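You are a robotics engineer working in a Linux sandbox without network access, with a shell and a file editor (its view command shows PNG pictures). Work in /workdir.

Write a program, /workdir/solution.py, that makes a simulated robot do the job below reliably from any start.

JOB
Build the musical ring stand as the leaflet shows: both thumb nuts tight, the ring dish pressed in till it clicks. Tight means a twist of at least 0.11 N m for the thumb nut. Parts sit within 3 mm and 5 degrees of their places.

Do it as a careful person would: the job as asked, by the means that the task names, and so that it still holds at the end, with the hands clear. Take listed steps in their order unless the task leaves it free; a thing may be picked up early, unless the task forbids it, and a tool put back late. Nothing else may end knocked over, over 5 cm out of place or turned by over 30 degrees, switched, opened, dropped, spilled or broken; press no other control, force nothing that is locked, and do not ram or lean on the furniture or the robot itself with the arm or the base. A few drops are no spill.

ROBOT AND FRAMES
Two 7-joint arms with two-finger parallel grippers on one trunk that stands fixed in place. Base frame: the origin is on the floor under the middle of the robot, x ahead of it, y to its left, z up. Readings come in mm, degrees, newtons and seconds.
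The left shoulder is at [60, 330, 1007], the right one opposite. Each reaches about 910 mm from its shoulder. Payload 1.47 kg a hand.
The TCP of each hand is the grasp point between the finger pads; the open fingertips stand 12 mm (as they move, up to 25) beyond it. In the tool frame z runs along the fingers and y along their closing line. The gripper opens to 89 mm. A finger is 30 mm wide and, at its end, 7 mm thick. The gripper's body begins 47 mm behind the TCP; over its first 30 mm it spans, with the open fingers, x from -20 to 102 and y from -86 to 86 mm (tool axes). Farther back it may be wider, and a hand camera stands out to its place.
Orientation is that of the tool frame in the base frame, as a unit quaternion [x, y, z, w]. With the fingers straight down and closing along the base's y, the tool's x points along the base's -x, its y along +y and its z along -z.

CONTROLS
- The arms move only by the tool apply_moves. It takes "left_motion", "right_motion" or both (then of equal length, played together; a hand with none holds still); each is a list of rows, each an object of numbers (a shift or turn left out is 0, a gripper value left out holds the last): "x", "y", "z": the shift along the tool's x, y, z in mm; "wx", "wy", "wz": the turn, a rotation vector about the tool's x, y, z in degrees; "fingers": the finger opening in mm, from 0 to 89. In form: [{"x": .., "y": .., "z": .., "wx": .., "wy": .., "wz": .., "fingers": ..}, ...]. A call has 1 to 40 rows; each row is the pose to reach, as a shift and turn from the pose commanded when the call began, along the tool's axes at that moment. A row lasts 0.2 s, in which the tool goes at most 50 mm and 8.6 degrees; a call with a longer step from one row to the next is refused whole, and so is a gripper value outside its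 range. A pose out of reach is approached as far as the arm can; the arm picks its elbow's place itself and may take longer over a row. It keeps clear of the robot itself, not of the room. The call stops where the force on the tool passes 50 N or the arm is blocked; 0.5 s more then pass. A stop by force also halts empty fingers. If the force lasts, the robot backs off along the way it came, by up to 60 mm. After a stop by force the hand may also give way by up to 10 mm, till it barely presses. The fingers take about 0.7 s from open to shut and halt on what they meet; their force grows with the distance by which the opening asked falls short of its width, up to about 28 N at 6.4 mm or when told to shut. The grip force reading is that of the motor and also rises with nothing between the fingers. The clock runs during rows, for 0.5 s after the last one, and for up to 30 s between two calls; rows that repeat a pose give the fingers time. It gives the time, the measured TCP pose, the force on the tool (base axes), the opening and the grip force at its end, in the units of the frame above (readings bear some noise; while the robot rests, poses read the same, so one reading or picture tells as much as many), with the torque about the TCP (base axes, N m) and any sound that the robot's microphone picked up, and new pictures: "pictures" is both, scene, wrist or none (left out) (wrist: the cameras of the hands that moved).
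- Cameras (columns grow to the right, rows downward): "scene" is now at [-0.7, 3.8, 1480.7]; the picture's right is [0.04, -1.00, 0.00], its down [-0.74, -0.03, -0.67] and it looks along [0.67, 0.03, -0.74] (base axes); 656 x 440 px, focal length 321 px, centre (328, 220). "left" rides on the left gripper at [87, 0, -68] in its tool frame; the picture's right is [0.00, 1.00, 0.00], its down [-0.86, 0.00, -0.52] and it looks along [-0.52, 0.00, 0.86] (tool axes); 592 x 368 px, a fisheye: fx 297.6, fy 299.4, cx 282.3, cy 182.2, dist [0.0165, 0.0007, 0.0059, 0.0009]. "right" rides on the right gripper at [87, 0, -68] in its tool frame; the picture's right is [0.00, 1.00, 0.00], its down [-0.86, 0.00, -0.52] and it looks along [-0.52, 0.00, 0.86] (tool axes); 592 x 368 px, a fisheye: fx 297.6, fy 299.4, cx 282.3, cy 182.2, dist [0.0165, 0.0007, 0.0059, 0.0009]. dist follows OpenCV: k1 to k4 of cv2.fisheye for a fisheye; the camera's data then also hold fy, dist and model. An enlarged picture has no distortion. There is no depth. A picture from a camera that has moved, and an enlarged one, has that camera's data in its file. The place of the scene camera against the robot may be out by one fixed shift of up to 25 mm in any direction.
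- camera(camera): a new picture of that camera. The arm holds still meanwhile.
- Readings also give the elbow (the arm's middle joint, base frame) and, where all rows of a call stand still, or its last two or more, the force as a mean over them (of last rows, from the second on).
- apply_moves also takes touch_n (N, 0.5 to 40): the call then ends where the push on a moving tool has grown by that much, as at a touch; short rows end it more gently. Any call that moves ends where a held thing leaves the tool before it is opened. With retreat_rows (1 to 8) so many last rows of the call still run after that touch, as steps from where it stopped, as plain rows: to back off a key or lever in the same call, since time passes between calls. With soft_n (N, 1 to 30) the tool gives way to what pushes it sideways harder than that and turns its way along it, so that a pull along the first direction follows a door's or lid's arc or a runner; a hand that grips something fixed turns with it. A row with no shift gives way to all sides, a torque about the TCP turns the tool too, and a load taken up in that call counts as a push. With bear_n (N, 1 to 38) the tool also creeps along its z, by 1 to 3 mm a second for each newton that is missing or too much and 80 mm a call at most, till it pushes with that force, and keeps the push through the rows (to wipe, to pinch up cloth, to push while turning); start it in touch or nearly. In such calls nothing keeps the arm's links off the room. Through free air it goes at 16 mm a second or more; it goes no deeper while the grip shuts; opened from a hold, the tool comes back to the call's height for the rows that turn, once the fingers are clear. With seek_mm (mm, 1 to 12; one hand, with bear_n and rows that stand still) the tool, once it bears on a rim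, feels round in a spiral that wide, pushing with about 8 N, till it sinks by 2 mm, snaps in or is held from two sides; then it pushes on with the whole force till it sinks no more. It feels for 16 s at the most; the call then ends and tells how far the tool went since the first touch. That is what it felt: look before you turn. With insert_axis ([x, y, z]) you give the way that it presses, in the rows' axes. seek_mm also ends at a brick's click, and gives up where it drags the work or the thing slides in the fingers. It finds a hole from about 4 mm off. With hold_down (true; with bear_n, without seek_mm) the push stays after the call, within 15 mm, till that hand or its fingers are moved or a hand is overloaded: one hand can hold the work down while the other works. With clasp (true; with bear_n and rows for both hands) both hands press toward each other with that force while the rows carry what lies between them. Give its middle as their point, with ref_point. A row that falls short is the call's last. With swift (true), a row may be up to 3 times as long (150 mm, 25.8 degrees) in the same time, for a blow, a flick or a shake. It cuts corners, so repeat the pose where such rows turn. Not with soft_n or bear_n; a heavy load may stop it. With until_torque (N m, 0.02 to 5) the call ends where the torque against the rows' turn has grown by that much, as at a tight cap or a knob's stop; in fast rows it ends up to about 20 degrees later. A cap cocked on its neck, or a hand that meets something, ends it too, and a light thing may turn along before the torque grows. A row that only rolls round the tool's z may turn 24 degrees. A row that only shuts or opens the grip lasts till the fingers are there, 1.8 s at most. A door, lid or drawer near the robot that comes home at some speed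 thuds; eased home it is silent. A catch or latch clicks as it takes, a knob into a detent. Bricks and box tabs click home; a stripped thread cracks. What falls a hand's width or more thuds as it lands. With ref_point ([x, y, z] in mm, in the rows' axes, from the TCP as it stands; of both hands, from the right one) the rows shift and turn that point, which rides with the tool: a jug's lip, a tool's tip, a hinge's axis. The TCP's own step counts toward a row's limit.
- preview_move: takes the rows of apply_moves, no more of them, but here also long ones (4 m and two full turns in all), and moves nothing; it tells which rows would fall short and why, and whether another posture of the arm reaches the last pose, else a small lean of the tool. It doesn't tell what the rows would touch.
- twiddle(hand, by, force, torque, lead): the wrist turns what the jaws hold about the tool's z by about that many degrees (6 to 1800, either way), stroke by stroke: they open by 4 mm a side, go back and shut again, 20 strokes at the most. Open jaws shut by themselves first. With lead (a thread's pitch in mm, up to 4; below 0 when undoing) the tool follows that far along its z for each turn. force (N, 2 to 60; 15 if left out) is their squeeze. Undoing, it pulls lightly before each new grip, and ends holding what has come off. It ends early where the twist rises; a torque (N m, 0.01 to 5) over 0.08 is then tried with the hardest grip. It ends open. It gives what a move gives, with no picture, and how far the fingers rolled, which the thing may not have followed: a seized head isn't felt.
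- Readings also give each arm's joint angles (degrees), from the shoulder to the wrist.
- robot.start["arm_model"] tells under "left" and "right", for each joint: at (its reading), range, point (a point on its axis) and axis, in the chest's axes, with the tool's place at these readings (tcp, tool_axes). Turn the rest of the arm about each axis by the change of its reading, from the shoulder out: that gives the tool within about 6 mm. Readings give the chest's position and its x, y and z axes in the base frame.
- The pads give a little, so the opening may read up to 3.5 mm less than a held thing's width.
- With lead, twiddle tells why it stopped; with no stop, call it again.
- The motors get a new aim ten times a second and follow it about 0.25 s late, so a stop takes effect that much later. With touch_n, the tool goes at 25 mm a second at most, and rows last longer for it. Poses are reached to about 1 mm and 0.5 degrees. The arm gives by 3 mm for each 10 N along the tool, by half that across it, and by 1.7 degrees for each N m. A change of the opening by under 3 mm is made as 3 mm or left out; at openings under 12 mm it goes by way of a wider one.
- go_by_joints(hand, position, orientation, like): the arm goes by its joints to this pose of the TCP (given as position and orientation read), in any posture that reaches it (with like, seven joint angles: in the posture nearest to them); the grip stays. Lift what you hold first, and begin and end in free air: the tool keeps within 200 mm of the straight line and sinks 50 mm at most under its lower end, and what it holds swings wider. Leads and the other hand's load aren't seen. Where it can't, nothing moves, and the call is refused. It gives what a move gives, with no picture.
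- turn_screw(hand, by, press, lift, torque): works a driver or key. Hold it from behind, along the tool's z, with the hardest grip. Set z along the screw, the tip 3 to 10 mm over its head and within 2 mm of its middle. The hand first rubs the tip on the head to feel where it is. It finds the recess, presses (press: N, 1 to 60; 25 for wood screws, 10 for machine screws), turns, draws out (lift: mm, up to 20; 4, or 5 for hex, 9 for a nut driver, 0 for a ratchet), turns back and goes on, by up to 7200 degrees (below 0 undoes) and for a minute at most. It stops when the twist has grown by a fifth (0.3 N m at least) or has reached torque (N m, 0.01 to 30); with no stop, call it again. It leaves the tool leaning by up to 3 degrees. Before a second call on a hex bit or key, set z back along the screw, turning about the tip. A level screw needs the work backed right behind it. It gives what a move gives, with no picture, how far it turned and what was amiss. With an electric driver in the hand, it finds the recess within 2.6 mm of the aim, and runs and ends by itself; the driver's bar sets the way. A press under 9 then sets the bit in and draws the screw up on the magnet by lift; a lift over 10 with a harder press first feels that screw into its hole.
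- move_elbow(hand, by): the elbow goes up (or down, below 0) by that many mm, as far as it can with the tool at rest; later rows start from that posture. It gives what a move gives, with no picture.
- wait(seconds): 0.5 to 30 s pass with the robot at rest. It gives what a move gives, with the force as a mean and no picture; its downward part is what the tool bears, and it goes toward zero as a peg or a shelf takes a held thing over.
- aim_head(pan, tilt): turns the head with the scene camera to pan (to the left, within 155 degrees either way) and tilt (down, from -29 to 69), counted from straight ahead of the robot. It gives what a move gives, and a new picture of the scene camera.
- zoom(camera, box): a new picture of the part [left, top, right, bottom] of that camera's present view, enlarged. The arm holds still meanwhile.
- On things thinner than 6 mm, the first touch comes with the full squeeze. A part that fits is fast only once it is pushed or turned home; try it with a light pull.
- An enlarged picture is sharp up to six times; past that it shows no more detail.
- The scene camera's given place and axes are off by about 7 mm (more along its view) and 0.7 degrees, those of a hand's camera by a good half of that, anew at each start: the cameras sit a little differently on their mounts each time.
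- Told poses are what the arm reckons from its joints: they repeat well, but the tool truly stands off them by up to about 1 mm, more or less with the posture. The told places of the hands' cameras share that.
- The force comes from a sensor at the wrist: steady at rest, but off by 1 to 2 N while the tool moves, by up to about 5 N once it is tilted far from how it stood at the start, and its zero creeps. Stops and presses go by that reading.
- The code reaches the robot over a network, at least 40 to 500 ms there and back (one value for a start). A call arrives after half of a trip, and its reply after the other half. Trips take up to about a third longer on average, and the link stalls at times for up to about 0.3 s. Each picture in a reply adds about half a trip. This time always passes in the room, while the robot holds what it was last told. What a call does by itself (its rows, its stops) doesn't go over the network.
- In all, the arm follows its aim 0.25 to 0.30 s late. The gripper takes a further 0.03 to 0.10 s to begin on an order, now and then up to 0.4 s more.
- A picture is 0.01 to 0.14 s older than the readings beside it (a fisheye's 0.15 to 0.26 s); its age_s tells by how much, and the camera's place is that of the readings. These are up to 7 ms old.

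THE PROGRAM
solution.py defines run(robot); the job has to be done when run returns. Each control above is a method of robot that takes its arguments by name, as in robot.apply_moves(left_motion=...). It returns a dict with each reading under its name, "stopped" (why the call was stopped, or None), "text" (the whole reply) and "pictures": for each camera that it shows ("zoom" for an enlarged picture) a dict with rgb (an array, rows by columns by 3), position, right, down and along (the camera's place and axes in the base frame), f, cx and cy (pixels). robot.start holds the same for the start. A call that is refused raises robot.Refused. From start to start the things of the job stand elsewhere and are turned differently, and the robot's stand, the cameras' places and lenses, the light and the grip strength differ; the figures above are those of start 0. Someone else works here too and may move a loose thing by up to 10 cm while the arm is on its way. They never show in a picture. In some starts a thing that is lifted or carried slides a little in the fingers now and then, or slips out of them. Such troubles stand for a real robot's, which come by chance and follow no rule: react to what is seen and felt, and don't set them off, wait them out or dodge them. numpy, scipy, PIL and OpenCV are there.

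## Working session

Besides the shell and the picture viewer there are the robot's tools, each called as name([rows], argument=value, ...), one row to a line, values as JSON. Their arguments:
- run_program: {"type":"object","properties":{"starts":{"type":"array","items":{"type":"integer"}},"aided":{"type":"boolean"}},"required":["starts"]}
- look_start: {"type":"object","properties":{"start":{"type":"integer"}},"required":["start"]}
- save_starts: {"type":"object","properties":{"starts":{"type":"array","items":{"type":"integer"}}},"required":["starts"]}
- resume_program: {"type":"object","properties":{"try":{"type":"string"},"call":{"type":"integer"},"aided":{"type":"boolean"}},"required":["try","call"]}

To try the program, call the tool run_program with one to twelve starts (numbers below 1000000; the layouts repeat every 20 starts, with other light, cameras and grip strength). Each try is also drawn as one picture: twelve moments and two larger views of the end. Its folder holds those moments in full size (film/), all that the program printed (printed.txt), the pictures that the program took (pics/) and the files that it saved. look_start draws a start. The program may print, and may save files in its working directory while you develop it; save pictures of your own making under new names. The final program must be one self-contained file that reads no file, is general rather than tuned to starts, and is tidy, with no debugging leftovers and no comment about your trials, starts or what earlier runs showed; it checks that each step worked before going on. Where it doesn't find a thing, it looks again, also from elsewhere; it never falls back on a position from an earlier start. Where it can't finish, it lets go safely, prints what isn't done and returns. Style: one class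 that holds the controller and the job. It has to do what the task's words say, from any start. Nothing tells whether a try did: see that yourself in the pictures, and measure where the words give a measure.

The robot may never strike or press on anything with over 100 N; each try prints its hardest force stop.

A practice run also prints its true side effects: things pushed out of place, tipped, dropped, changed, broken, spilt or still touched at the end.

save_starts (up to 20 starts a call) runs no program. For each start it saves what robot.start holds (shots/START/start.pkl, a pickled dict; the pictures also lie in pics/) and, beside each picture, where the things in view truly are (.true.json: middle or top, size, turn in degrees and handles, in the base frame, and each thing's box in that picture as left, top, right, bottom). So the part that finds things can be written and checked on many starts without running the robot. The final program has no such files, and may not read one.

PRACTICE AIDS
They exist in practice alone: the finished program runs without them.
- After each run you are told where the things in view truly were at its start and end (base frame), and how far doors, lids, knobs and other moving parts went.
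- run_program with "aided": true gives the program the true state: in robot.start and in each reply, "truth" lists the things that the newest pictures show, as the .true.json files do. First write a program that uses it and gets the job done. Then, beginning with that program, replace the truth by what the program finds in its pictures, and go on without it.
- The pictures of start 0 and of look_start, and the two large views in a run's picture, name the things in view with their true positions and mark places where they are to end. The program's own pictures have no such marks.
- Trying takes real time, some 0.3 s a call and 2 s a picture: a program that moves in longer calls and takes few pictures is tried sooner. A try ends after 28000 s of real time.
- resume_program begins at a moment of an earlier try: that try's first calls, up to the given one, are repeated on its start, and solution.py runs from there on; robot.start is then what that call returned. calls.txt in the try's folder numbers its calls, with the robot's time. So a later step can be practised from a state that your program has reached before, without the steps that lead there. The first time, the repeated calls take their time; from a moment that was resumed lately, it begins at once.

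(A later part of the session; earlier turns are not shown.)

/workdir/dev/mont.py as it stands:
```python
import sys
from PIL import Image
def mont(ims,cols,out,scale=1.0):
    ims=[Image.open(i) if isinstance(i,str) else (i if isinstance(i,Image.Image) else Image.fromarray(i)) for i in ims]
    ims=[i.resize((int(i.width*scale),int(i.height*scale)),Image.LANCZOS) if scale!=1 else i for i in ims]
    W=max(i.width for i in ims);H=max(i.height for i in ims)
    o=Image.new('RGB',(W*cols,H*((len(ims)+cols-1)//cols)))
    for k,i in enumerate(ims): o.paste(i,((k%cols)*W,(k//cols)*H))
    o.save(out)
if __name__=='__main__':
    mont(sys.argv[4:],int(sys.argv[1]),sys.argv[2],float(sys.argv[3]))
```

```bash
cd /workdir && cat dev/p1_geo.py dev/p2_parts.py
```

```text
import functools
import itertools

import cv2
import numpy as np
from scipy import ndimage
from scipy.optimize import least_squares
from scipy.spatial import ConvexHull
from scipy.spatial.transform import Rotation

X, Y, Z = np.eye(3)
RED, BRASS, WOOD, GREY, WHITE, CLEAR = range(6)


def turn(axis, degrees):
    return Rotation.from_rotvec(np.radians(degrees) * np.asarray(axis, float)).as_matrix()


def frame(position=(0, 0, 0), rotation=np.eye(3)):
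    pose = np.eye(4)
    pose[:3, :3], pose[:3, 3] = rotation, position
    return pose


def flat(x, y, z, yaw=0.0):
    return frame((x, y, z), turn(Z, yaw))


def twist(step):
    """The pose of a shift (mm) and a rotation vector (degrees)."""
    return frame(step[:3], Rotation.from_rotvec(step[3:], degrees=True).as_matrix())


def untwist(pose):
    return np.r_[pose[:3, 3], Rotation.from_matrix(pose[:3, :3]).as_rotvec(degrees=True)]


def apply(pose, points):
    return np.asarray(points, float) @ pose[:3, :3].T + pose[:3, 3]


inv = np.linalg.inv
norm = np.linalg.norm


def box(x0, x1, y0, y1, z0, z1):
    return np.array([(x, y, z) for x in (x0, x1) for y in (y0, y1) for z in (z0, z1)], float)


def ring(radius, z, x=0.0, y=0.0, sides=24):
    angle = (np.arange(sides) + 0.5) * 2 * np.pi / sides
    return np.c_[x + radius * np.cos(angle), y + radius * np.sin(angle), np.full(sides, z)]


def lathe(*profile, x=0.0, y=0.0, sides=24):
    """The corners of a convex solid of revolution, from its (radius, z) pairs."""
    return np.vstack([ring(radius, z, x, y, sides) for radius, z in profile])


def square(half, z, x=0.0, y=0.0):
    return ring(half * np.sqrt(2), z, x, y, 4)


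def build_shape(solids, marks=(), spacing=2.0):
    """A part's model: convex solids with their colours, and outlines (with normals) on their faces."""
    edges, faces, hulls = [], [], []
    chance = np.random.default_rng(0)

    def add_edge(a, b, side_a, side_b, sharp):
        count = max(1, round(norm(b - a) / spacing))
        for share in (np.arange(count) + 0.5) / count:
            edges.append(np.r_[a + share * (b - a), (b - a) / norm(b - a), side_a, side_b, sharp])

    for points, colour in solids:
        hull = ConvexHull(points)
        middle = points.mean(axis=0)
        hulls.append((np.unique(hull.equations.round(5), axis=0), middle, norm(points - middle, axis=1).max()))
        for i, (corners, neighbours) in enumerate(zip(hull.simplices, hull.neighbors)):
            normal = hull.equations[i, :3]
            for k, j in enumerate(neighbours):
                bend = normal @ hull.equations[j, :3]
                if j > i and bend < 0.9999:
                    add_edge(*points[np.delete(corners, k)], normal, hull.equations[j, :3], bend < 0.6)
            a, b, c = points[corners]
            count = chance.poisson(norm(np.cross(b - a, c - a)) / (8 * spacing ** 2))
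            faces += [np.r_[mix @ points[corners], normal, colour] for mix in chance.dirichlet((1, 1, 1), count)]
    for outline, normal in marks:
        for a, b in zip(outline, np.roll(outline, -1, axis=0)):
            add_edge(a, b, normal, normal, True)
    return {"edges": np.array(edges), "faces": np.array(faces), "hulls": hulls,
            "solids": [points for points, _ in solids], "corners": np.vstack([points for points, _ in solids])}


def joined(pieces):
    """One model made of several, each given with its pose."""
    edges, faces, hulls, solids = [], [], [], []
    for shape, pose in pieces:
        for rows, whole in ((shape["edges"], edges), (shape["faces"], faces)):
            directions = (rows[:, 3:-1].reshape(len(rows), -1, 3) @ pose[:3, :3].T).reshape(len(rows), -1)
            whole.append(np.c_[apply(pose, rows[:, :3]), directions, rows[:, -1]])
        hulls += [(planes @ inv(pose), apply(pose, middle), radius) for planes, middle, radius in shape["hulls"]]
        solids += [apply(pose, corners) for corners in shape["solids"]]
    return {"edges": np.vstack(edges), "faces": np.vstack(faces), "hulls": hulls, "solids": solids,
            "corners": np.vstack(solids)}


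def hidden(points, eye, hulls, margin=-0.1):
    """Which points are screened from the eye by the hulls, grown by the margin."""
    screened = np.zeros(len(points), bool)
    rays = (points - eye) / norm(points - eye, axis=1)[:, None]
    for planes, middle, radius in hulls:
        near = ~screened & ((middle - eye) @ (middle - eye) - (rays @ (middle - eye)) ** 2 < (radius + 3) ** 2)
        outside = points[near] @ planes[:, :3].T + planes[:, 3] - margin
        rate = (eye - points[near]) @ planes[:, :3].T
        reach = -outside / np.where(np.abs(rate) < 1e-9, 1e-9, rate)
        enter = np.where(rate <= -1e-9, reach, 0).max(axis=1, initial=0)
        screened[near] = enter < np.where(rate > -1e-9, reach, 1).min(axis=1, initial=1)
    return screened


def project(view, points):
    local = (np.asarray(points, float) - view["camera"][:3, 3]) @ view["camera"][:3, :3]
    return view["centre"] + view["f"] * local[..., :2] / np.maximum(local[..., 2:], 1.0)


def on_level(view, pixels, height):
    """Where the rays through the pixels meet a level plane."""
    pixels = np.atleast_2d(pixels)
    rays = np.c_[(pixels - view["centre"]) / view["f"], np.ones(len(pixels))] @ view["camera"][:3, :3].T
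    eye = view["camera"][:3, 3]
    return eye + rays * ((height - eye[2]) / rays[:, 2:])


def sample(image, pixels):
    grid = np.ascontiguousarray(pixels, np.float32)
    return cv2.remap(image, grid, None, cv2.INTER_LINEAR, borderMode=cv2.BORDER_REPLICATE)


def in_sight(shape, pose, view, points):
    """Which of the part's points lie in the picture, screened neither by itself nor by anything known."""
    eye = view["camera"][:3, 3]
    world = apply(pose, points)
    pixels = project(view, world)
    seen = ((pixels > 3) & (pixels < np.array(view["image"].shape[1::-1]) - 4)).all(axis=1)
    seen[seen] = ~hidden(points[seen], apply(inv(pose), eye), shape["hulls"])
    for screen, place, margin in view["screens"]:
        outline = project(view, apply(place, screen["corners"]))
        behind = seen & ((pixels > outline.min(axis=0) - 30) & (pixels < outline.max(axis=0) + 30)).all(axis=1)
        if behind.any():
            back = inv(place)
            seen[behind] = ~hidden(apply(back, world[behind]), apply(back, eye), screen["hulls"], margin)
    return seen


def visible_edges(shape, pose, view):
    """The part's edge points that show in a view, with their pixels and normals in the picture."""
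    edges = shape["edges"]
    sight = apply(inv(pose), view["camera"][:3, 3]) - edges[:, :3]
    front_a, front_b = ((edges[:, k:k + 3] * sight).sum(axis=1) > 0 for k in (6, 9))
    edges = edges[np.where(edges[:, 12] > 0, front_a | front_b, front_a != front_b)]
    edges = edges[in_sight(shape, pose, view, edges[:, :3])]
    pixels = project(view, apply(pose, edges[:, :3]))
    along = project(view, apply(pose, edges[:, :3] + 0.1 * edges[:, 3:6])) - pixels
    return edges[:, :3], pixels, along[:, ::-1] * (1, -1) / np.maximum(norm(along, axis=1), 1e-9)[:, None]


def match_edges(view, pixels, normals, reach):
    """For each pixel, how far along its normal the clearest nearby edge that runs the same way lies, and its strength."""
    steps = np.arange(-round(2 * reach) - 2, round(2 * reach) + 3) * 0.5
    line, aside = pixels[:, None] + steps[:, None] * normals[:, None], normals[:, None, ::-1] * (0.5, -0.5)
    one, other = sample(view["image"], line + aside), sample(view["image"], line - aside)
    profile = (one + other) / 2
    slope = norm(profile[:, 2:] - profile[:, :-2], axis=2)
    slope *= (slope ** 2 / (slope ** 2 + norm(one - other, axis=2)[:, 1:-1] ** 2 + 1e-6)) ** 4
    inner, steps = slope[:, 1:-1], steps[2:-2]
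    peak = (inner >= slope[:, :-2]) & (inner >= slope[:, 2:])
    best = np.argmax(peak * np.sqrt(inner) * np.exp(-(steps / reach) ** 2), axis=1)
    rows = np.arange(len(best))
    before, top, after = (slope[rows, best + k] for k in range(3))
    fine = 0.25 * (after - before) / np.maximum(2 * top - before - after, 1e-6)
    return steps[best] + np.clip(fine, -0.25, 0.25), top * peak[rows, best]


def fit(shape, pose, views, spread, reach=4.0, axes=None):
    """Refines a part's pose on the edges in the views.

    The spread (mm and degrees, along and about the axes of a frame) tells how far it may be out; the reach
    (mm) how far to look for edges. Gives the pose and the share of the edges that were found in place.
    """
    axes = pose if axes is None else axes
    within = inv(axes) @ pose
    free = np.diag(np.asarray(spread, float))[np.asarray(spread) > 0]
    state = np.zeros(len(free))
    share = 0.0
    for width in reach * np.array([1, 1, 0.7, 0.5, 0.35, 0.2, 0, 0]):
        now = axes @ twist(state @ free) @ within
        nudged = [axes @ twist(state @ free + 1e-3 * row) @ within for row in free]
        slopes, gaps, weights, found = [], [], [], []
        for view in views:
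            points, pixels, normals = visible_edges(view.get("shape", shape), now, view)
            if len(points) < 8:
                continue
            scale = view["f"] / norm(now[:3, 3] - view["camera"][:3, 3])
            span = max(2.0, max(width, 0.6) * scale)
            gap, strength = match_edges(view, pixels, normals, span)
            slopes.append(np.stack([((project(view, apply(other, points)) - pixels) * normals).sum(axis=1) * 1e3
                                    for other in nudged], axis=1))
            gaps.append(gap)
            weights.append(np.c_[np.clip(strength / 6 - 0.3, 0, 1), np.full(len(gap), 0.3 * span)])
            found.append((strength > 3) & (np.abs(gap) < max(1.3, 0.4 * scale)))
        if not gaps:
            return now, 0.0
        slopes, gaps, (clear, noise) = np.vstack(slopes), np.concatenate(gaps), np.vstack(weights).T
        step = np.zeros(len(free))
        for _ in range(6):
            weight = clear / (1 + ((gaps - slopes @ step) / noise) ** 2) / (10 * noise ** 2)
            step = np.linalg.solve((slopes.T * weight) @ slopes + np.eye(len(free)),
                                   (slopes.T * weight) @ gaps - state)
        state += step
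        share = np.concatenate(found).mean()
    return axes @ twist(state @ free) @ within, share


def colour_maps(image, white):
    """How well each pixel suits each of the colours, from -1 to 1."""
    balanced = image / white
    red, green, blue = np.moveaxis(balanced, 2, 0)
    warmth = (red - blue) / (red + 0.04)
    hue = (green - blue) / np.maximum(red - blue, 1e-3)
    light = green / max(np.median(green[np.abs(warmth) < 0.15]) if (np.abs(warmth) < 0.15).any() else 1.0, 0.05)

    def ramp(value, low, high):
        return np.clip(2 * (value - low) / (high - low) - 1, -1, 1)

    maps = {RED: np.minimum(ramp(warmth, 0.1, 0.3), ramp(hue, 0.5, 0.38)),
            BRASS: np.minimum(ramp(warmth, 0.25, 0.5), ramp(hue, 0.42, 0.56)),
            WOOD: np.minimum(ramp(warmth, 0.15, 0.35), ramp(hue, 0.36, 0.48)),
            GREY: ramp(warmth, 0.35, 0.15),
            WHITE: np.minimum(ramp(warmth, 0.4, 0.2), ramp(light, 0.7, 1.25)),
            CLEAR: np.zeros_like(warmth)}
    return np.stack([maps[colour] for colour in sorted(maps)]).astype(np.float32)


def edge_maps(image, blur):
    """How near each pixel is to an edge, for eight directions of the edge's normal."""
    across, down = (cv2.Sobel(image, cv2.CV_32F, dx, 1 - dx, scale=0.125) for dx in (1, 0))
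    whole = np.sqrt((across ** 2 + down ** 2).sum(axis=2)) + 1e-6
    kernel = cv2.getStructuringElement(cv2.MORPH_ELLIPSE, (2 * round(blur * 0.6) + 1,) * 2)
    maps = []
    for angle in np.arange(8) * np.pi / 8:
        aligned = norm(across * np.float32(np.cos(angle)) + down * np.float32(np.sin(angle)), axis=2) / whole
        maps.append(cv2.GaussianBlur(cv2.dilate(np.clip(whole / 5 - 0.3, 0, 1) * aligned ** 8, kernel), (0, 0), blur * 0.6))
    return np.stack(maps)


def visible_faces(shape, pose, view):
    """The pixels and colours of the part's face points that show in a view."""
    faces = shape["faces"]
    sight = apply(inv(pose), view["camera"][:3, 3]) - faces[:, :3]
    faces = faces[((faces[:, 3:6] * sight).sum(axis=1) > 0.3 * norm(sight, axis=1)) & (faces[:, 6] != CLEAR)]
    faces = faces[::max(1, len(faces) // 200)]
    faces = faces[in_sight(shape, pose, view, faces[:, :3])]
    return project(view, apply(pose, faces[:, :3])), faces[:, 6].astype(int)


def look_up(maps, layers, pixels):
    columns = np.clip(np.rint(pixels[..., 0]).astype(int), 0, maps.shape[2] - 1)
    rows = np.clip(np.rint(pixels[..., 1]).astype(int), 0, maps.shape[1] - 1)
    return maps[layers, rows, columns]


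def colour_agreement(shape, pose, view):
    pixels, colours = visible_faces(shape, pose, view)
    return look_up(view["colours"], colours, pixels).mean() if len(pixels) else 0.0


def sweep(shape, poses, view, shifts, slack):
    """Tries each pose at each shift (mm), and gives the best shift of each, the best poses first."""
    middle = apply(poses[0], shape["corners"].mean(axis=0))
    blur = max(1, round(slack * view["f"] / norm(middle - view["camera"][:3, 3])))
    if blur not in view["edge maps"]:
        view["edge maps"][blur] = edge_maps(view["image"], blur)
    moves = (project(view, middle + shifts) - project(view, middle))[:, None]
    view, ranked = {**view, "screens": []}, []
    for pose in poses:
        _, pixels, normals = visible_edges(shape, pose, view)
        spots, colours = visible_faces(shape, pose, view)
        if len(pixels) < 20 or not len(spots):
            continue
        some = slice(None, None, max(1, len(pixels) // 200))
        layers = np.rint(np.arctan2(normals[some, 1], normals[some, 0]) * 8 / np.pi).astype(int) % 8
        scores = (look_up(view["edge maps"][blur], layers, pixels[some] + moves).mean(axis=1)
                  + 0.4 * look_up(view["colours"], colours, spots + moves).mean(axis=1))
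        ranked.append((scores.max(), frame(shifts[scores.argmax()]) @ pose))
    return sorted(ranked, key=lambda entry: -entry[0])


def grid(radius, step, first=X, second=Y):
    """Shifts that fill a disc in the plane of two directions."""
    line = step * np.arange(-int(radius / step), int(radius / step) + 1)
    return np.array([a * first + b * second for a in line for b in line if np.hypot(a, b) <= radius])


TABLE = 740.0
PLINTH_TOP = 21.0
EAR = 4.0
TENON = 10.0
PILLAR_BODY = 55.0
STUDS = (-37.0, 37.0)
CORNERS = [(x, y) for x in (-58.0, 58.0) for y in (-43.0, 43.0)]


def plinth_shape():
    studs = [(lathe((2.5, PLINTH_TOP), (2.5, 34), x=x, sides=12), GREY) for x in STUDS]
    return build_shape([(box(-75, 75, -60, 60, 3, PLINTH_TOP), RED), (box(-50, 50, -35, 35, 0, 3), CLEAR)] + studs,
                       [(square(5.5, PLINTH_TOP, x, y), Z) for x, y in CORNERS])


def movement_shape():
    drum = lathe((5.55, -9.6), (5.55, 22.1))[:, [2, 0, 1]] + (0, 14.6, 13.8)
    return build_shape([(box(-46, 46, -9.7, 9.7, 0, EAR), GREY), (box(-23.5, 23.5, -21, 21, 0, 7.4), GREY),
                        (box(-20, 21.5, -20.6, -8.6, 7.4, 16.1), GREY), (lathe((5.8, 7.4), (5.8, 18.3)), BRASS),
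                        (lathe((6.45, 7.4), (6.45, 19), x=-16.6, y=13.5), GREY), (drum, BRASS)],
                       [(ring(3.5, EAR, x, sides=16), Z) for x in STUDS] + [(ring(4.6, 18.3), Z)]
                       + [(ring(2.65, 17.6, x, -14.6, 12), Z) for x in (-10, 13)], spacing=1.5)


def nut_shape():
    return build_shape([(lathe((7, 0), (7, 16)), BRASS), (lathe((10.4, 16), (10.4, 27)), BRASS)],
                       [(ring(4.15, 27), Z), (ring(4.15, 0), -Z)], spacing=1.0)


def pillar_shape():
    top = TENON + PILLAR_BODY
    posts = [(np.vstack([square(2.93, TENON, x, y), square(2.93, top - 3, x, y), square(1.78, top, x, y)]), BRASS)
             for x in (-5.57, 5.57) for y in (-5.57, 5.57)]
    return build_shape(posts + [(box(-4.5, 4.5, -4.5, 4.5, TENON, top), BRASS),
                                (np.vstack([square(3, 0), square(5, 2), square(5, TENON)]), BRASS),
                                (lathe((3, top), (3, 75), (0.95, 77), sides=12), BRASS)], spacing=1.5)


def pane_shape(length):
    half, bar = length / 2, 5.5
    return build_shape([(box(-half, bar - half, -2, 2, 0, 54), BRASS), (box(half - bar, half, -2, 2, 0, 54), BRASS),
                        (box(bar - half, half - bar, -2, 2, 54 - bar, 54), BRASS),
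                        (box(bar - half, half - bar, -2, 2, 0, bar), BRASS),
                        (box(bar - half, half - bar, -1.9, 1.9, bar, 54 - bar), CLEAR)])


def cover_shape():
    return build_shape([(box(-73, 73, -58, 58, 0, 8), RED), (lathe((13.8, 8), (13.8, 22)), BRASS)],
                       [(ring(4.2, 8, x, y, 12), Z) for x, y in CORNERS] + [(ring(5.5, 22, sides=16), Z)])


def dish_shape():
    return build_shape([(lathe((1, 0), (2.5, 2.5), (2.5, 71), sides=12), CLEAR),
                        (lathe((10, 71), (27, 74), (27.5, 76), sides=36), WHITE),
                        (lathe((27.5, 76), (27.5, 78.3), sides=36), BRASS),
                        (lathe((7.7, 78.3), (7.9, 94.7), (3.2, 118), (1.8, 120)), WHITE)], spacing=1.5)


def describe(shape, colour, middle, size, rests):
    """A kind of part: its shape, the colour to look for, where that lies and how wide, and its ways of resting.

    A way of resting is given as a tip about the part's y and the range of yaws that look different.
    """
    poses = []
    for tip, yaws in rests:
        pose = frame(rotation=turn(Y, tip)) @ frame(-np.array(middle, float))
        pose[2, 3] += TABLE - apply(pose, shape["corners"])[:, 2].min()
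        poses.append((pose, yaws))
    return {**shape, "colour": colour, "middle": np.array(middle, float), "size": size, "rests": poses}


KINDS = {
    "plinth": describe(plinth_shape(), RED, (0, 0, 21), 120, [(0, 180)]),
    "cover": describe(cover_shape(), RED, (0, 0, 8), 120, [(0, 180)]),
    "pane holder": describe(build_shape([(box(-110, 110, -52.5, 52.5, 0, 18), WOOD)], spacing=3), WOOD,
                            (0, 0, 18), 200, [(0, 180)]),
    "pillar holder": describe(build_shape([(box(-135, 135, -30, 30, 0, 34), WOOD)], spacing=3), WOOD,
                              (0, 0, 34), 240, [(0, 180)]),
    "movement": describe(movement_shape(), BRASS, (4, 9, 17), 36, [(0, 360)]),
    "nut": describe(nut_shape(), BRASS, (0, 0, 13.5), 22, [(77.5, 360), (0, 0), (180, 0)]),
    "dish": describe(dish_shape(), None, (0, 0, 77), 90, [(121, 360), (72, 360)]),
    "pillar": describe(pillar_shape(), BRASS, (0, 0, 38), 40, [(90, 360)]),
    "long pane": describe(pane_shape(105), BRASS, (0, 0, 27), 100, []),
    "short pane": describe(pane_shape(75), BRASS, (0, 0, 27), 80, []),
}
RACKS = {
    "pane holder": {"long pane 1": flat(-45, 22, 7), "long pane 2": flat(-45, -22, 7),
                    "short pane 1": flat(82.4, 0, 7, 90), "short pane 2": flat(42.3, 0, 7, 90)},
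    "pillar holder": {f"pillar {k + 1}": flat(-110.5 + 46 * k, 0, 24) for k in range(4)},
}
LOOSE = ["plinth", "cover", "pane holder", "pillar holder", "movement", "nut 1", "nut 2", "dish"]


def kind_of(name):
    return name.rstrip(" 1234")


def model(name):
    return KINDS[kind_of(name)]
```

```bash
cd /workdir && cat dev/p3_find.py dev/p4_arm.py; grep -v "saved\|  grip\|look.*True" runs/022_start2/printed.txt | cut -c1-200 | tail -130
```

```text
def unexplained(view, margin):
    """A mask of the picture: what lies more than the margin (pixels) from all that is known to be in it."""
    mask = np.ones(view["image"].shape[:2], np.uint8)
    for shape, pose, _ in view["screens"]:
        for corners in shape["solids"]:
            if apply(inv(view["camera"]) @ pose, corners)[:, 2].min() < 5:
                continue
            outline = cv2.convexHull(np.clip(project(view, apply(pose, corners)), -5000, 5000).astype(np.int32))
            cv2.fillConvexPoly(mask, outline, 0)
            cv2.polylines(mask, [outline], True, 0, 2 * margin)
    return mask > 0


def outlines(view):
    """The picture's edges: the shares of each that run upright and level, and their product."""
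    across, down = (cv2.Sobel(view["image"], cv2.CV_32F, dx, 1 - dx, scale=0.125) for dx in (1, 0))
    tensor = np.stack([(across * across).sum(axis=2), (down * down).sum(axis=2), (across * down).sum(axis=2)])
    whole = tensor[0] + tensor[1] + 1e-6
    return tensor / whole * np.clip(np.sqrt(whole) / 3 - 1, 0, 1)


def leads(kind, view, bounds):
    """Places within the bounds where the view shows most of a part's colour or, failing one, of curved outlines."""
    height = apply(kind["rests"][0][0], kind["middle"])[2]
    size = kind["size"] * view["f"] / (view["camera"][2, 3] - height)
    rows, columns = np.indices(view["image"].shape[:2])
    places = on_level(view, np.c_[columns.ravel(), rows.ravel()], height).reshape(*rows.shape, 3)
    mask = unexplained(view, 6) & ((places[..., :2] > bounds[0]) & (places[..., :2] < bounds[1])).all(axis=2)

    def spread(layer):
        return cv2.GaussianBlur((layer * mask).astype(np.float32), (0, 0), size / 4, borderType=cv2.BORDER_CONSTANT)

    if kind["colour"] is None:
        upright, level, both = map(spread, outlines(view))
        density = upright + level - np.hypot(upright - level, 2 * both)
    else:
        density = spread(view["colours"][kind["colour"]] > 0)
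    found = []
    while len(found) < 5 and density.max() > 0.01:
        _, top, _, (column, row) = cv2.minMaxLoc(density)
        found.append((top, places[row, column], view))
        cv2.circle(density, (column, row), int(size * 0.55), 0, -1)
    return found


def likeness(kind, pose, view, share):
    """How surely a view shows a part at a fitted pose: 1 or more is sure."""
    whole = {**view, "screens": [], "centre": view["centre"] + 2000, "image": np.empty((4600, 4600, 0))}
    showing = len(visible_edges(kind, pose, view)[0]) / max(1, len(visible_edges(kind, pose, whole)[0]))
    return (share + 0.4 * colour_agreement(kind, pose, view)) * min(1.0, 0.3 + showing)


def search(kind, view, place):
    """The resting pose of a part near a place that suits the view best, after its likeness."""
    reach = norm(kind["corners"] - kind["middle"], axis=1).max()
    slack = max(1.2, kind["size"] / 40)
    shifts = grid(0.35 * kind["size"] + 3, 1.3 * slack)
    best = (0.0, None)
    for rest, yaws in kind["rests"]:
        poses = [flat(*place[:2], 0, yaw) @ rest for yaw in np.arange(0, yaws + 0.1, min(15, 130 * slack / reach))]
        for _, pose in sweep(kind, poses, view, shifts, slack)[:3]:
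            pose, share = fit(kind, pose, [view], (3, 3, 0.5, 0, 0, 4), 2 * slack, frame(apply(pose, kind["middle"])))
            best = max(best, (likeness(kind, pose, view, share), pose), key=lambda entry: entry[0])
    return best


def table_edge(views, axis, positions, span):
    """The first position (along x or y) where a straight edge runs over the whole span of the other axis."""
    along = np.linspace(*span, 80)
    layers = [(cv2.dilate(outlines(view)[1 - axis], np.ones((3, 3))), unexplained(view, 3)) for view in views]
    for position, slant in itertools.product(positions, (0, -0.01, 0.01, -0.025, 0.025, -0.04, 0.04)):
        line = np.full((len(along), 3), TABLE)
        line[:, axis], line[:, 1 - axis] = position + slant * (along - along.mean()), along
        met = []
        for view, (edges, free) in zip(views, layers):
            column, row = np.rint(project(view, line)).astype(int).T
            inside = (np.minimum(column, row) >= 0) & (column < free.shape[1]) & (row < free.shape[0])
            met += list(edges[row[inside], column[inside]][free[row[inside], column[inside]]])
        if len(met) > 30 and np.mean(met) > 0.7:
            return line[:, axis].max()
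    return None


HANDS = {"left": 1, "right": -1}
DOWN = np.diag([-1.0, 1.0, -1.0])
MOUNT = frame((86.6, 0, -67.8), turn(Y, -31.1) @ turn(Z, 90))


def downward(yaw, tilt=0.0):
    """A tool that points down, tilted toward its camera's side; at yaw 0 the camera is on the -x side."""
    return turn(Z, yaw) @ DOWN @ turn(Y, tilt)


def other_hand(hand):
    return "left" if hand == "right" else "right"


def camera_over(x, y, height, tilt):
    """The pose of a tilted tool that has its camera at a height over a point of the table."""
    rotation = downward(180, tilt)
    return frame((x, y, TABLE + height) - rotation @ MOUNT[:3, 3], rotation)


def fingertip(opening):
    """How far the fingertips stand beyond the TCP."""
    return np.sqrt(54.5 ** 2 - (opening / 2 - 9.1) ** 2) - 29.37


def finger_plate(half, inner, outer, tip, radius):
    """A plate of a finger, with rounded corners at its tip."""
    corner = [(half - radius + radius * np.cos(a), tip - radius + radius * np.sin(a)) for a in np.radians(range(0, 91, 18))]
    return np.array([(side * x, y, z) for x, z in corner + [(half, tip - 45)] for side in (-1, 1) for y in (inner, outer)])


@functools.lru_cache(None)
def fingers_shape(opening):
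    """The ends of the fingers as the hand's camera sees them."""
    tip, solids = fingertip(opening), []
    for side in (-1, 1):
        face, seam, back = side * (opening / 2 + np.array([0, 2.06, 7.03]))
        solids += [finger_plate(14.64, face, seam, tip - 1.48, 2.8), finger_plate(15.78, seam, back, tip, 3.94)]
    shape = build_shape([(solid + (1, 0, 0), GREY) for solid in solids], spacing=0.7)
    edges = shape["edges"]
    return {**shape, "edges": edges[edges[:, 2] > tip - np.where(np.abs(edges[:, 1]) < opening / 2 + 2.5, 35, 12)]}


@functools.lru_cache(None)
def hand_shape(opening, whole=True):
    """The room that the hand (or only what its camera sees of it) takes up, with points all over it."""
    tip, gap, solids = fingertip(opening), opening / 2, []
    for side in (-1, 1):
        solids += [finger_plate(15.8, side * gap, side * (gap + 7.1), tip, 3.9),
                   np.vstack([box(-16, 16, side * gap, side * (gap + 7.1), tip - 12, tip - 11),
                              box(-16, 16, side * gap, side * (gap + 16), tip - 60, tip - 22)])]
    fingers = build_shape([(solid, GREY) for solid in solids], spacing=4)
    solids = [box(-20, 20, -gap - 42, gap + 42, -90, tip - 59), box(-40, 40, -62, 62, -160, -77),
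              box(20, 102, -20, 20, -100, -47), box(-62, -40, -25, 25, -160, -100), lathe((50, -295), (50, -160), sides=12)]
    body = build_shape([(solid, GREY) for solid in solids[:None if whole else 1]], spacing=7)
    return {**joined([(fingers, np.eye(4)), (body, np.eye(4))]),
            "fine": np.vstack([fingers[key][:, :3] for key in ("edges", "faces", "corners")]),
            "coarse": np.vstack([body[key][:, :3] for key in ("edges", "faces", "corners")])}


def forward(arm, joints):
    """The tool's pose for rows of joint angles, with a point on each joint's axis, and the axes."""
    pose, points, axes = np.tile(np.eye(4), (len(joints), 1, 1)), [], []
    for angles, at, point, axis in zip(joints.T, arm["at"], arm["point"], arm["axis"]):
        points.append(pose[:, :3, :3] @ point + pose[:, :3, 3])
        axes.append(pose[:, :3, :3] @ axis)
        step = np.tile(np.eye(4), (len(joints), 1, 1))
        step[:, :3, :3] = Rotation.from_rotvec(np.outer(angles - at, axis), degrees=True).as_matrix()
        step[:, :3, 3] = point - step[:, :3, :3] @ point
        pose = pose @ step
    return pose @ arm["tool"], np.stack(points, axis=1), np.stack(axes, axis=1)


def solve(arm, poses, seeds=None):
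    """Joint angles with the elbow up for each pose, and how strained they are (infinite if out of reach)."""
    if seeds is None:
        seeds = np.tile([0, 10, 0, 100, 0, 70, 0.0], (len(poses), 1))
        seeds[:, 0] = np.degrees(np.arctan2(*(poses[:, :2, 3] - arm["point"][0][:2]).T[::-1])) * arm["axis"][0][2]
    joints = np.array(seeds, float)
    for count in range(32):
        now, points, axes = forward(arm, joints)
        shift = (poses[:, :3, 3] - now[:, :3, 3]) / 300
        swing = np.cross(now[:, :3, 2], poses[:, :3, 2])
        error = np.c_[shift, swing]
        spins = axes - (axes @ now[:, :3, 2:3]) * now[:, None, :3, 2]
        slopes = np.concatenate([np.cross(axes, now[:, None, :3, 3] - points) / 300, spins], axis=2)
        ease = np.radians(joints) * (0, 0, -0.4, 0, 0, 0, 0) * (count < 24)
        wanted = error - (ease[:, None] @ slopes)[:, 0]
        step = ease + (slopes @ np.linalg.solve(slopes.transpose(0, 2, 1) @ slopes + 1e-3 * np.eye(6), wanted[..., None]))[..., 0]
        joints += np.degrees(step * np.minimum(1, 0.4 / np.abs(step).max(axis=1, initial=1e-9))[:, None])
    roll = np.arctan2(*((poses[:, :3, 0] * now[:, :3, k]).sum(axis=1) for k in (1, 0)))
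    joints[:, 6] += np.degrees(roll) * (arm["axis"][6] @ arm["tool"][:3, 2])
    joints = (joints + 180) % 360 - 180
    room = np.minimum(joints - arm["range"][:, 0], arm["range"][:, 1] - joints)
    strain = (np.maximum(0, 1 - room / (60, 30, 60, 60, 80, 40, 60)) ** 2).sum(axis=1)
    return joints, np.where((norm(error, axis=1) < 0.004) & (room.min(axis=1) > 10), strain, np.inf)


def raised(poses, height):
    return frame((0, 0, height)) @ poses


def backed(poses, distance):
    return poses @ frame((0, 0, -distance))


def hovering(poses):
    """Where the tool waits, with the part in its camera's view, before it goes to a grasp."""
    return raised(backed(poses, 45), 55)


def pinch(point, yaw, tilt, width, depth, offset, cost, final=True):
    """A grasp in a part's frame: the pads take the point at a depth from their tips, and off their middle."""
    pose = frame(point, downward(yaw, tilt)) @ frame((-offset, 0, depth - fingertip(width)))
    return {"pose": pose, "width": width, "contact": frame(point, pose[:3, :3]), "cost": cost, "final": final}


def from_above(x, floor, yaws, tilts, width, cost=0.0):
    """Grasps of an upright part, in which the fingers reach down to the floor height."""
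    grasps = []
    for yaw, tilt in itertools.product(yaws, tilts):
        grasp = pinch((x, 0, floor + 5), yaw, tilt, width, 5, -8 * np.sign(tilt), cost + abs(tilt) / 25)
        lowest = apply(grasp["pose"], finger_plate(15.8, 0, 1, fingertip(width), 3.9))[:, 2].min()
        grasps.append({**grasp, "pose": raised(grasp["pose"], floor - lowest)})
    return grasps


def from_aside(height, tilts, width, depth, offsets, cost=0.0, final=True):
    """Grasps of a part that lies on its side, across its axis."""
    return [pinch((0, 0, height), yaw, tilt, width, depth, offset, cost + abs(offset) / 30, final)
            for yaw in (0, 180) for size in tilts for tilt in (size, -size) for offset in offsets]


def for_shifting(kind, yaws, offsets):
    """Grasps straight down on a part that lies in its first way of resting, good only for putting it elsewhere."""
    rest, grasps = KINDS[kind]["rests"][0][0], []
    for yaw, offset in itertools.product(yaws, offsets):
        across = downward(yaw)[:, 1]
        spread = apply(rest, KINDS[kind]["corners"]) @ across
        middle = across * (spread.max() + spread.min()) / 2 + (0, 0, TABLE + 7)
        grasp = pinch(middle, yaw, 0, np.ptp(spread), 5, offset, 3.0 + abs(offset) / 10, False)
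        grasps.append({**grasp, "pose": inv(rest) @ grasp["pose"], "contact": inv(rest) @ grasp["contact"]})
    return grasps


def dish_grasps():
    """Grasps of the cone that keep the fingers just off the dish, and grasps of the spindle to shift it by."""
    cone = [from_above(0, 80.5, (0, 180), (tilt,), 15.8)[k] for size in (30, 45) for tilt in (size, -size) for k in (0, 1)]
    for yaw, size, side in itertools.product((0, 180), (60, 75, 90, 105, 120, 135), (1, -1)):
        grasp = pinch((0, 0, 90), yaw, side * size, 15.8, 6, 0, abs(size - 75) / 60, size <= 90)
        lowest = apply(grasp["pose"], finger_plate(15.8, 0, 1, fingertip(15.8), 3.9))[:, 2].min()
        if size <= 90:
            cone.append({**grasp, "pose": raised(grasp["pose"], 80.5 - lowest)})
    return cone + from_aside(48, (90, 110, 130, 150), 5, 7, (0,), 1.0, False)


SIDES, ROUND = (0, 180), range(0, 360, 30)
GRASPS = {
    "plinth": from_above(0, PLINTH_TOP + 2.5, (90, 270), (0, 10, -10, 20, -20, 30), 79)
    + [grasp for x in STUDS for grasp in from_above(x, PLINTH_TOP + 2, range(0, 360, 15), (15, 30, 45), 5, 2.0)],
    "movement": from_above(0, 1.6, SIDES, (0, 10, -10, 20, -20, 30, 40), 42),
    "nut": from_above(0, 19.5, ROUND, (0,), 21.1) + from_aside(21.5, range(20, 81, 10), 21.1, 7, (-8, -4, 0, 4, 8), 0, False)
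    + for_shifting("nut", ROUND, (-11, 0, 11)),
    "pillar": from_above(0, 40, (0, 90, 180, 270), (0, 15, -15, 30), 17),
    "long pane": from_above(0, 36, SIDES, (0, 15, -15, 30), 4),
    "short pane": from_above(0, 36, SIDES, (0, 15, -15, 30), 4),
    "cover": from_above(0, 10, ROUND, (0, 15, 30, -15), 27.6),
    "dish": dish_grasps(),
}
[9 15s] cal left 0.84 [-3.88 -1.3   5.83 -0.22  0.01 -0.04]
[16 21s] cal right 0.84 [ 0.39  1.27  0.47  0.04 -0.14  0.34]
[27 48s] survey [ 414. -418.] {'plinth': [588.0, -39.0], 'cover': [722.0, 193.0], 'pane holder': [530.0, 222.0], 'pillar holder': [751.0, -237.0], 'movement': [613.0, -263.0], 'nut 1': [682.0, -372.0]
[27 48s] route plinth right pick [588. -39. 779. -95.   0.] place [532.  -6. 779. -95.   0.] w 79 True 0.4s
[38 84s]   lower 0.7 [0.0, -0.3, -2.1]
[42 88s] route movement right pick [ 613. -263.  765.   12.    0.] place [533.  -6. 787.  -5.   0.] w 42 True 0.3s
[53 108s]   gauge movement share 0.73 plinth 0.95 [-1.86  1.41  0.72 -0.16] inhand [ 0.36  0.15 -0.69  0.13 -0.03 -0.01] aim-cam [ 0.56 -0.21 -0.02  0.15 -0.1   0.22]
[56 111s]   gauge movement share 0.74 plinth 0.97 [-1.61  1.22  0.9  -0.16] inhand [ 0.05 -0.02 -0.04  0.27  0.16  0.07] aim-cam [-0.24 -0.34 -0.09  0.27 -0.12  0.25]
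[60 118s]   lower -0.4 [-1.5, -1.9, 3.9]
[65 123s]   inspect movement 0.80 [ 0.24  0.35  0.1  -0.14  0.07 -0.23]
[65 123s] route nut 1 right pick [ 654. -369.  770.   -5.   47.] place [ 546. -162.  773.  -60.  -30.] w 21.1 False 10.3s
[75 156s]   lower -0.5 [0.2, -0.7, 1.0]
[79 160s] route nut 1 right pick [ 539. -148.  784.  -31.    0.] place [497.  -2. 815.  25.   0.] w 21.1 True 0.9s
[89 176s]   gauge nut 1 share 0.88 plinth 0.76 [-1.67  1.48 -0.1  -0.2 ] inhand [ 0.38  0.03 -0.57  1.02  1.21 -0.5 ] aim-cam [ 0.11 -0.1  -0.48 -0.04  0.06  0.22]
[92 178s]   gauge nut 1 share 0.81 plinth 0.66 [-1.7   0.99  0.21 -0.22] inhand [-0.1  -0.    0.09 -0.08  0.08 -0.34] aim-cam [-0.03 -0.26 -0.17 -0.01 -0.12  0.19]
[96 185s]   lower -0.5 [-1.8, -1.7, 4.5]
 z29.8 z29.3 z28.8 z28.1 z27.5 z26.9 z26.3 z25.8 z25.1 z24.8 T0.06/F4 T0.07/F5 T0.06/F5 T0.07/F4 T0.08/F4 T0.08/F4 T0.11/F4 T0.10/F4 T0.13/F4 T0.14/F5 T0.14/F5 T0.14/F3 T0.16/F3[183 335s]   inspect nu
[183 335s] route nut 2 right pick [ 586. -344.  769.  -71.  -27.] place [ 646. -204.  770.   90.   50.] w 21.1 False 9.9s
[196 378s]   lower 0.7 [0.2, -0.8, 1.1]
[200 382s]   look nut 2 False 0.38 [0. 0.]
Trouble: the nut 2 is not where it was.
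[213 417s] survey [ 414. -418.] {'plinth': [533.0, -3.0], 'cover': [722.0, 193.0], 'pane holder': [530.0, 222.0], 'pillar holder': [750.0, -237.0], 'nut 2': [646.0, -186.0], 'dish': [487.0, -320.0]}
[213 417s] route nut 2 right pick [ 646. -186.  785.   90.    0.] place [570.  -6. 815. -35.   0.] w 21.1 True 0.6s
[224 450s]   gauge nut 2 share 0.84 plinth 0.84 [-1.59  1.85  0.39 -0.1 ] inhand [ 0.18  0.03 -0.24 -0.13  0.07  0.23] aim-cam [ 1.24 -0.95 -0.34 -0.06 -0.29  0.41]
[227 453s]   gauge nut 2 share 0.61 plinth 0.84 [-1.57  1.44  1.08 -0.13] inhand [-0.29 -0.    0.35  0.05  0.32  0.27] aim-cam [ 0.85 -1.47 -0.41 -0.17 -0.22  0.48]
[231 460s]   lower 1.9 [-0.5, -0.9, 0.6]
 z29.9 z29.5 z28.8 z28.2 z27.7 z27.0 z26.6 z25.9 z25.5 T0.07/F4 T0.06/F4 T0.07/F4 T0.07/F4 T0.10/F4 T0.09/F4 T0.12/F4 T0.12/F4 T0.13/F4 T0.15/F4 T0.16/F4[309 599s]   inspect nut 2 0.67 [-0.35 -0.28 -0
[309 599s] route pillar 1 right pick [ 740. -127.  832.    7.   15.] place [597. -46. 819.  -2.  15.] w 17 True 0.4s
[320 618s]   gauge pillar 1 share 0.89 plinth 0.88 [-1.32  0.97  0.85 -0.18] inhand [-1.94 -0.04  2.03 -0.14 -0.    0.23] aim-cam [ 1.7  -1.24 -1.45 -0.38 -0.14  0.12]
[323 621s]   gauge pillar 1 share 0.89 plinth 0.87 [-1.35  0.87  0.04 -0.18] inhand [-0.26  0.01  0.32 -0.12  0.17  0.09] aim-cam [ 1.41 -1.04 -1.29 -0.51 -0.16  0.34]
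[326 627s]   lower 8.7 [-0.4, -1.0, 0.2]
[330 632s]   lower -0.4 [-2.3, -1.4, 3.4]
[335 637s]   inspect pillar 1 0.90 [-0.03  0.03  0.1  -0.06  0.12 -0.22]
[335 637s] route pillar 2 right pick [ 743. -173.  829.   97.    0.] place [480. -41. 816.  -2.   0.] w 17 True 0.3s
[347 660s]   gauge pillar 2 share 0.87 plinth 0.83 [-1.93  1.94  0.34 -0.34] inhand [-0.33  0.09  1.02  0.41  0.21 -0.66] aim-cam [ 0.74 -2.06 -0.49 -0.39 -0.11  0.21]
[350 663s]   gauge pillar 2 share 0.81 plinth 0.76 [-1.94  2.01  0.14 -0.43] inhand [-0.04 -0.07  0.03  0.11 -0.05  0.01] aim-cam [ 1.07 -1.57 -0.37 -0.39 -0.25  0.18]
[353 668s]   lower 8.6 [-0.3, -0.8, 0.3]
[356 672s]   lower 8.1 [-0.1, -0.5, 0.1]
[359 676s]   lower 9.1 [-0.2, -0.6, 0.2]
[362 679s]   lower 8.3 [-0.2, -0.4, 0.0]
[365 683s]   lower 9.8 [0.6, -0.1, 0.1]
[369 688s]   lower -0.2 [-1.1, -3.4, 4.3]
[374 693s]   inspect pillar 2 0.89 [ 0.28 -0.14 -0.   -0.12  0.02 -0.91]
[374 693s] route pillar 3 right pick [ 748. -219.  829.   97.    0.] place [599.  40. 816.  -2.   0.] w 17 True 0.3s
[386 716s]   gauge pillar 3 share 0.75 plinth 0.28 [-1.35 -1.84 -0.05 -0.89] inhand [-0.08 -0.11  0.45  0.12 -0.25  0.78] aim-cam [ 1.68 -2.1   0.51 -0.38 -0.14  0.05]
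[389 719s]   gauge pillar 3 share 0.75 plinth 0.33 [-1.59 -2.26  0.19 -0.26] inhand [ 0.13  0.16 -0.1  -0.25  0.06 -0.72] aim-cam [ 0.76 -1.71  0.2  -0.3   0.    0.11]
[392 724s]   lower 10.4 [0.2, -0.1, 0.1]
[395 728s]   lower 10.4 [0.0, -0.3, -0.1]
[398 732s]   lower 10.4 [0.2, -0.4, 0.0]
[401 736s]   lower 10.7 [0.2, -0.4, 0.2]
[404 739s]   lower 10.6 [0.0, -0.5, 0.3]
[407 743s]   lower 10.4 [-0.2, -0.1, 0.4]
[410 747s]   lower 10.5 [-0.2, -0.4, 0.4]
[413 751s]   lower 10.5 [0.3, -0.4, 0.5]
[416 754s]   lower 10.5 [0.3, -0.4, -0.2]
[419 758s]   lower 10.5 [0.4, 0.1, 0.3]
[422 762s]   lower 10.4 [-0.3, -0.4, 0.4]
Trouble: the pillar 3 does not go in.
[426 771s]   lower 8.5 [-0.1, -0.3, -0.7]
[443 809s] survey [ 414. -418.] {'plinth': [538.0, 1.0], 'cover': [722.0, 193.0], 'pane holder': [530.0, 222.0], 'pillar holder': [751.0, -237.0], 'dish': [487.0, -320.0]}
[443 809s] route pillar 3 right pick [ 749. -219.  829.   97.    0.] place [598.  42. 816.  -2.   0.] w 17 True 0.3s
[454 842s]   gauge pillar 3 share 0.72 plinth 0.28 [ 0.   -0.49 -0.56  0.7 ] inhand [-3.73 -0.07  3.83  0.36  1.24  0.13] aim-cam [ 1.26 -1.83  0.54 -0.16 -0.17  0.04]
[457 845s]   gauge pillar 3 share 0.55 plinth 0.37 [1.92 1.57 0.11 1.5 ] inhand [-3.21  0.08  2.45 -0.28  0.09 -0.86] aim-cam [ 0.84 -1.93  0.59 -0.34 -0.03  0.15]
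[460 848s]   gauge pillar 3 share 0.36 plinth 0.36 [-1.71 -2.39 -0.44 -0.47] inhand [-0.  0.  0.  0.  0. -0.] aim-cam [ 0.89 -2.17  0.44 -0.62  0.05  0.08]
Trouble: the pillar 3 does not sit in the fingers as it should.
[464 858s]   lower 4.2 [0.3, -0.4, 0.6]
[468 863s]   look pillar 3 False 0.29 [0. 0.]
Trouble: the pillar 3 is not where it was.
Trouble: not found: pillar 3, pillar 4.
Trouble: not found: pillar 3.
Trouble: not found: pillar 3.
Trouble: not found: pillar 3, pillar 4.
Traceback (most recent call last):
  File "solution.py", line 1405, in run
    for n in ORDER[:-1]: b.persist(b.build_in,n); b.save(n)
                         ~~~~~~~~~^^^^^^^^^^^^^^
  File "solution.py", line 1300, in persist
    raise RuntimeError("too many mishaps")
RuntimeError: too many mishaps
```

```bash
cd /workdir && ls runs/022_start2 | tr '\n' ' '; python3 dev/mont.py 1 /tmp/m.png 1.0 runs/022_start2/o0350_gaugepillar2.jpg runs/022_start2/o0389_gaugepillar3.jpg
```

```text
calls.txt film film.png o0027_survey.jpg o0030_lookplinth.jpg o0042_lookplinth.jpg o0045_lookmovement.jpg o0053_gaugemovement.jpg o0056_gaugemovement.jpg o0065_inspectmovement.jpg o0067_looknut1.jpg o0079_looknut1.jpg o0081_looknut1.jpg o0089_gaugenut1.jpg o0092_gaugenut1.jpg o0183_inspectnut1.jpg o0187_looknut2.jpg o0200_looknut2.jpg o0213_survey.jpg o0215_looknut2.jpg o0224_gaugenut2.jpg o0227_gaugenut2.jpg o0309_inspectnut2.jpg o0312_lookpillar1.jpg o0320_gaugepillar1.jpg o0323_gaugepillar1.jpg o0335_inspectpillar1.jpg o0338_lookpillar2.jpg o0347_gaugepillar2.jpg o0350_gaugepillar2.jpg o0374_inspectpillar2.jpg o0377_lookpillar3.jpg o0386_gaugepillar3.jpg o0389_gaugepillar3.jpg o0430_lookpillar3.jpg o0443_survey.jpg o0445_lookpillar3.jpg o0454_gaugepillar3.jpg o0457_gaugepillar3.jpg o0460_gaugepillar3.jpg o0468_lookpillar3.jpg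 pics printed.txt s0042_plinth.pkl s0065_movement.pkl s0183_nut1.pkl s0309_nut2.pkl s0335_pillar1.pkl s0374_pillar2.pkl solution.py 
```

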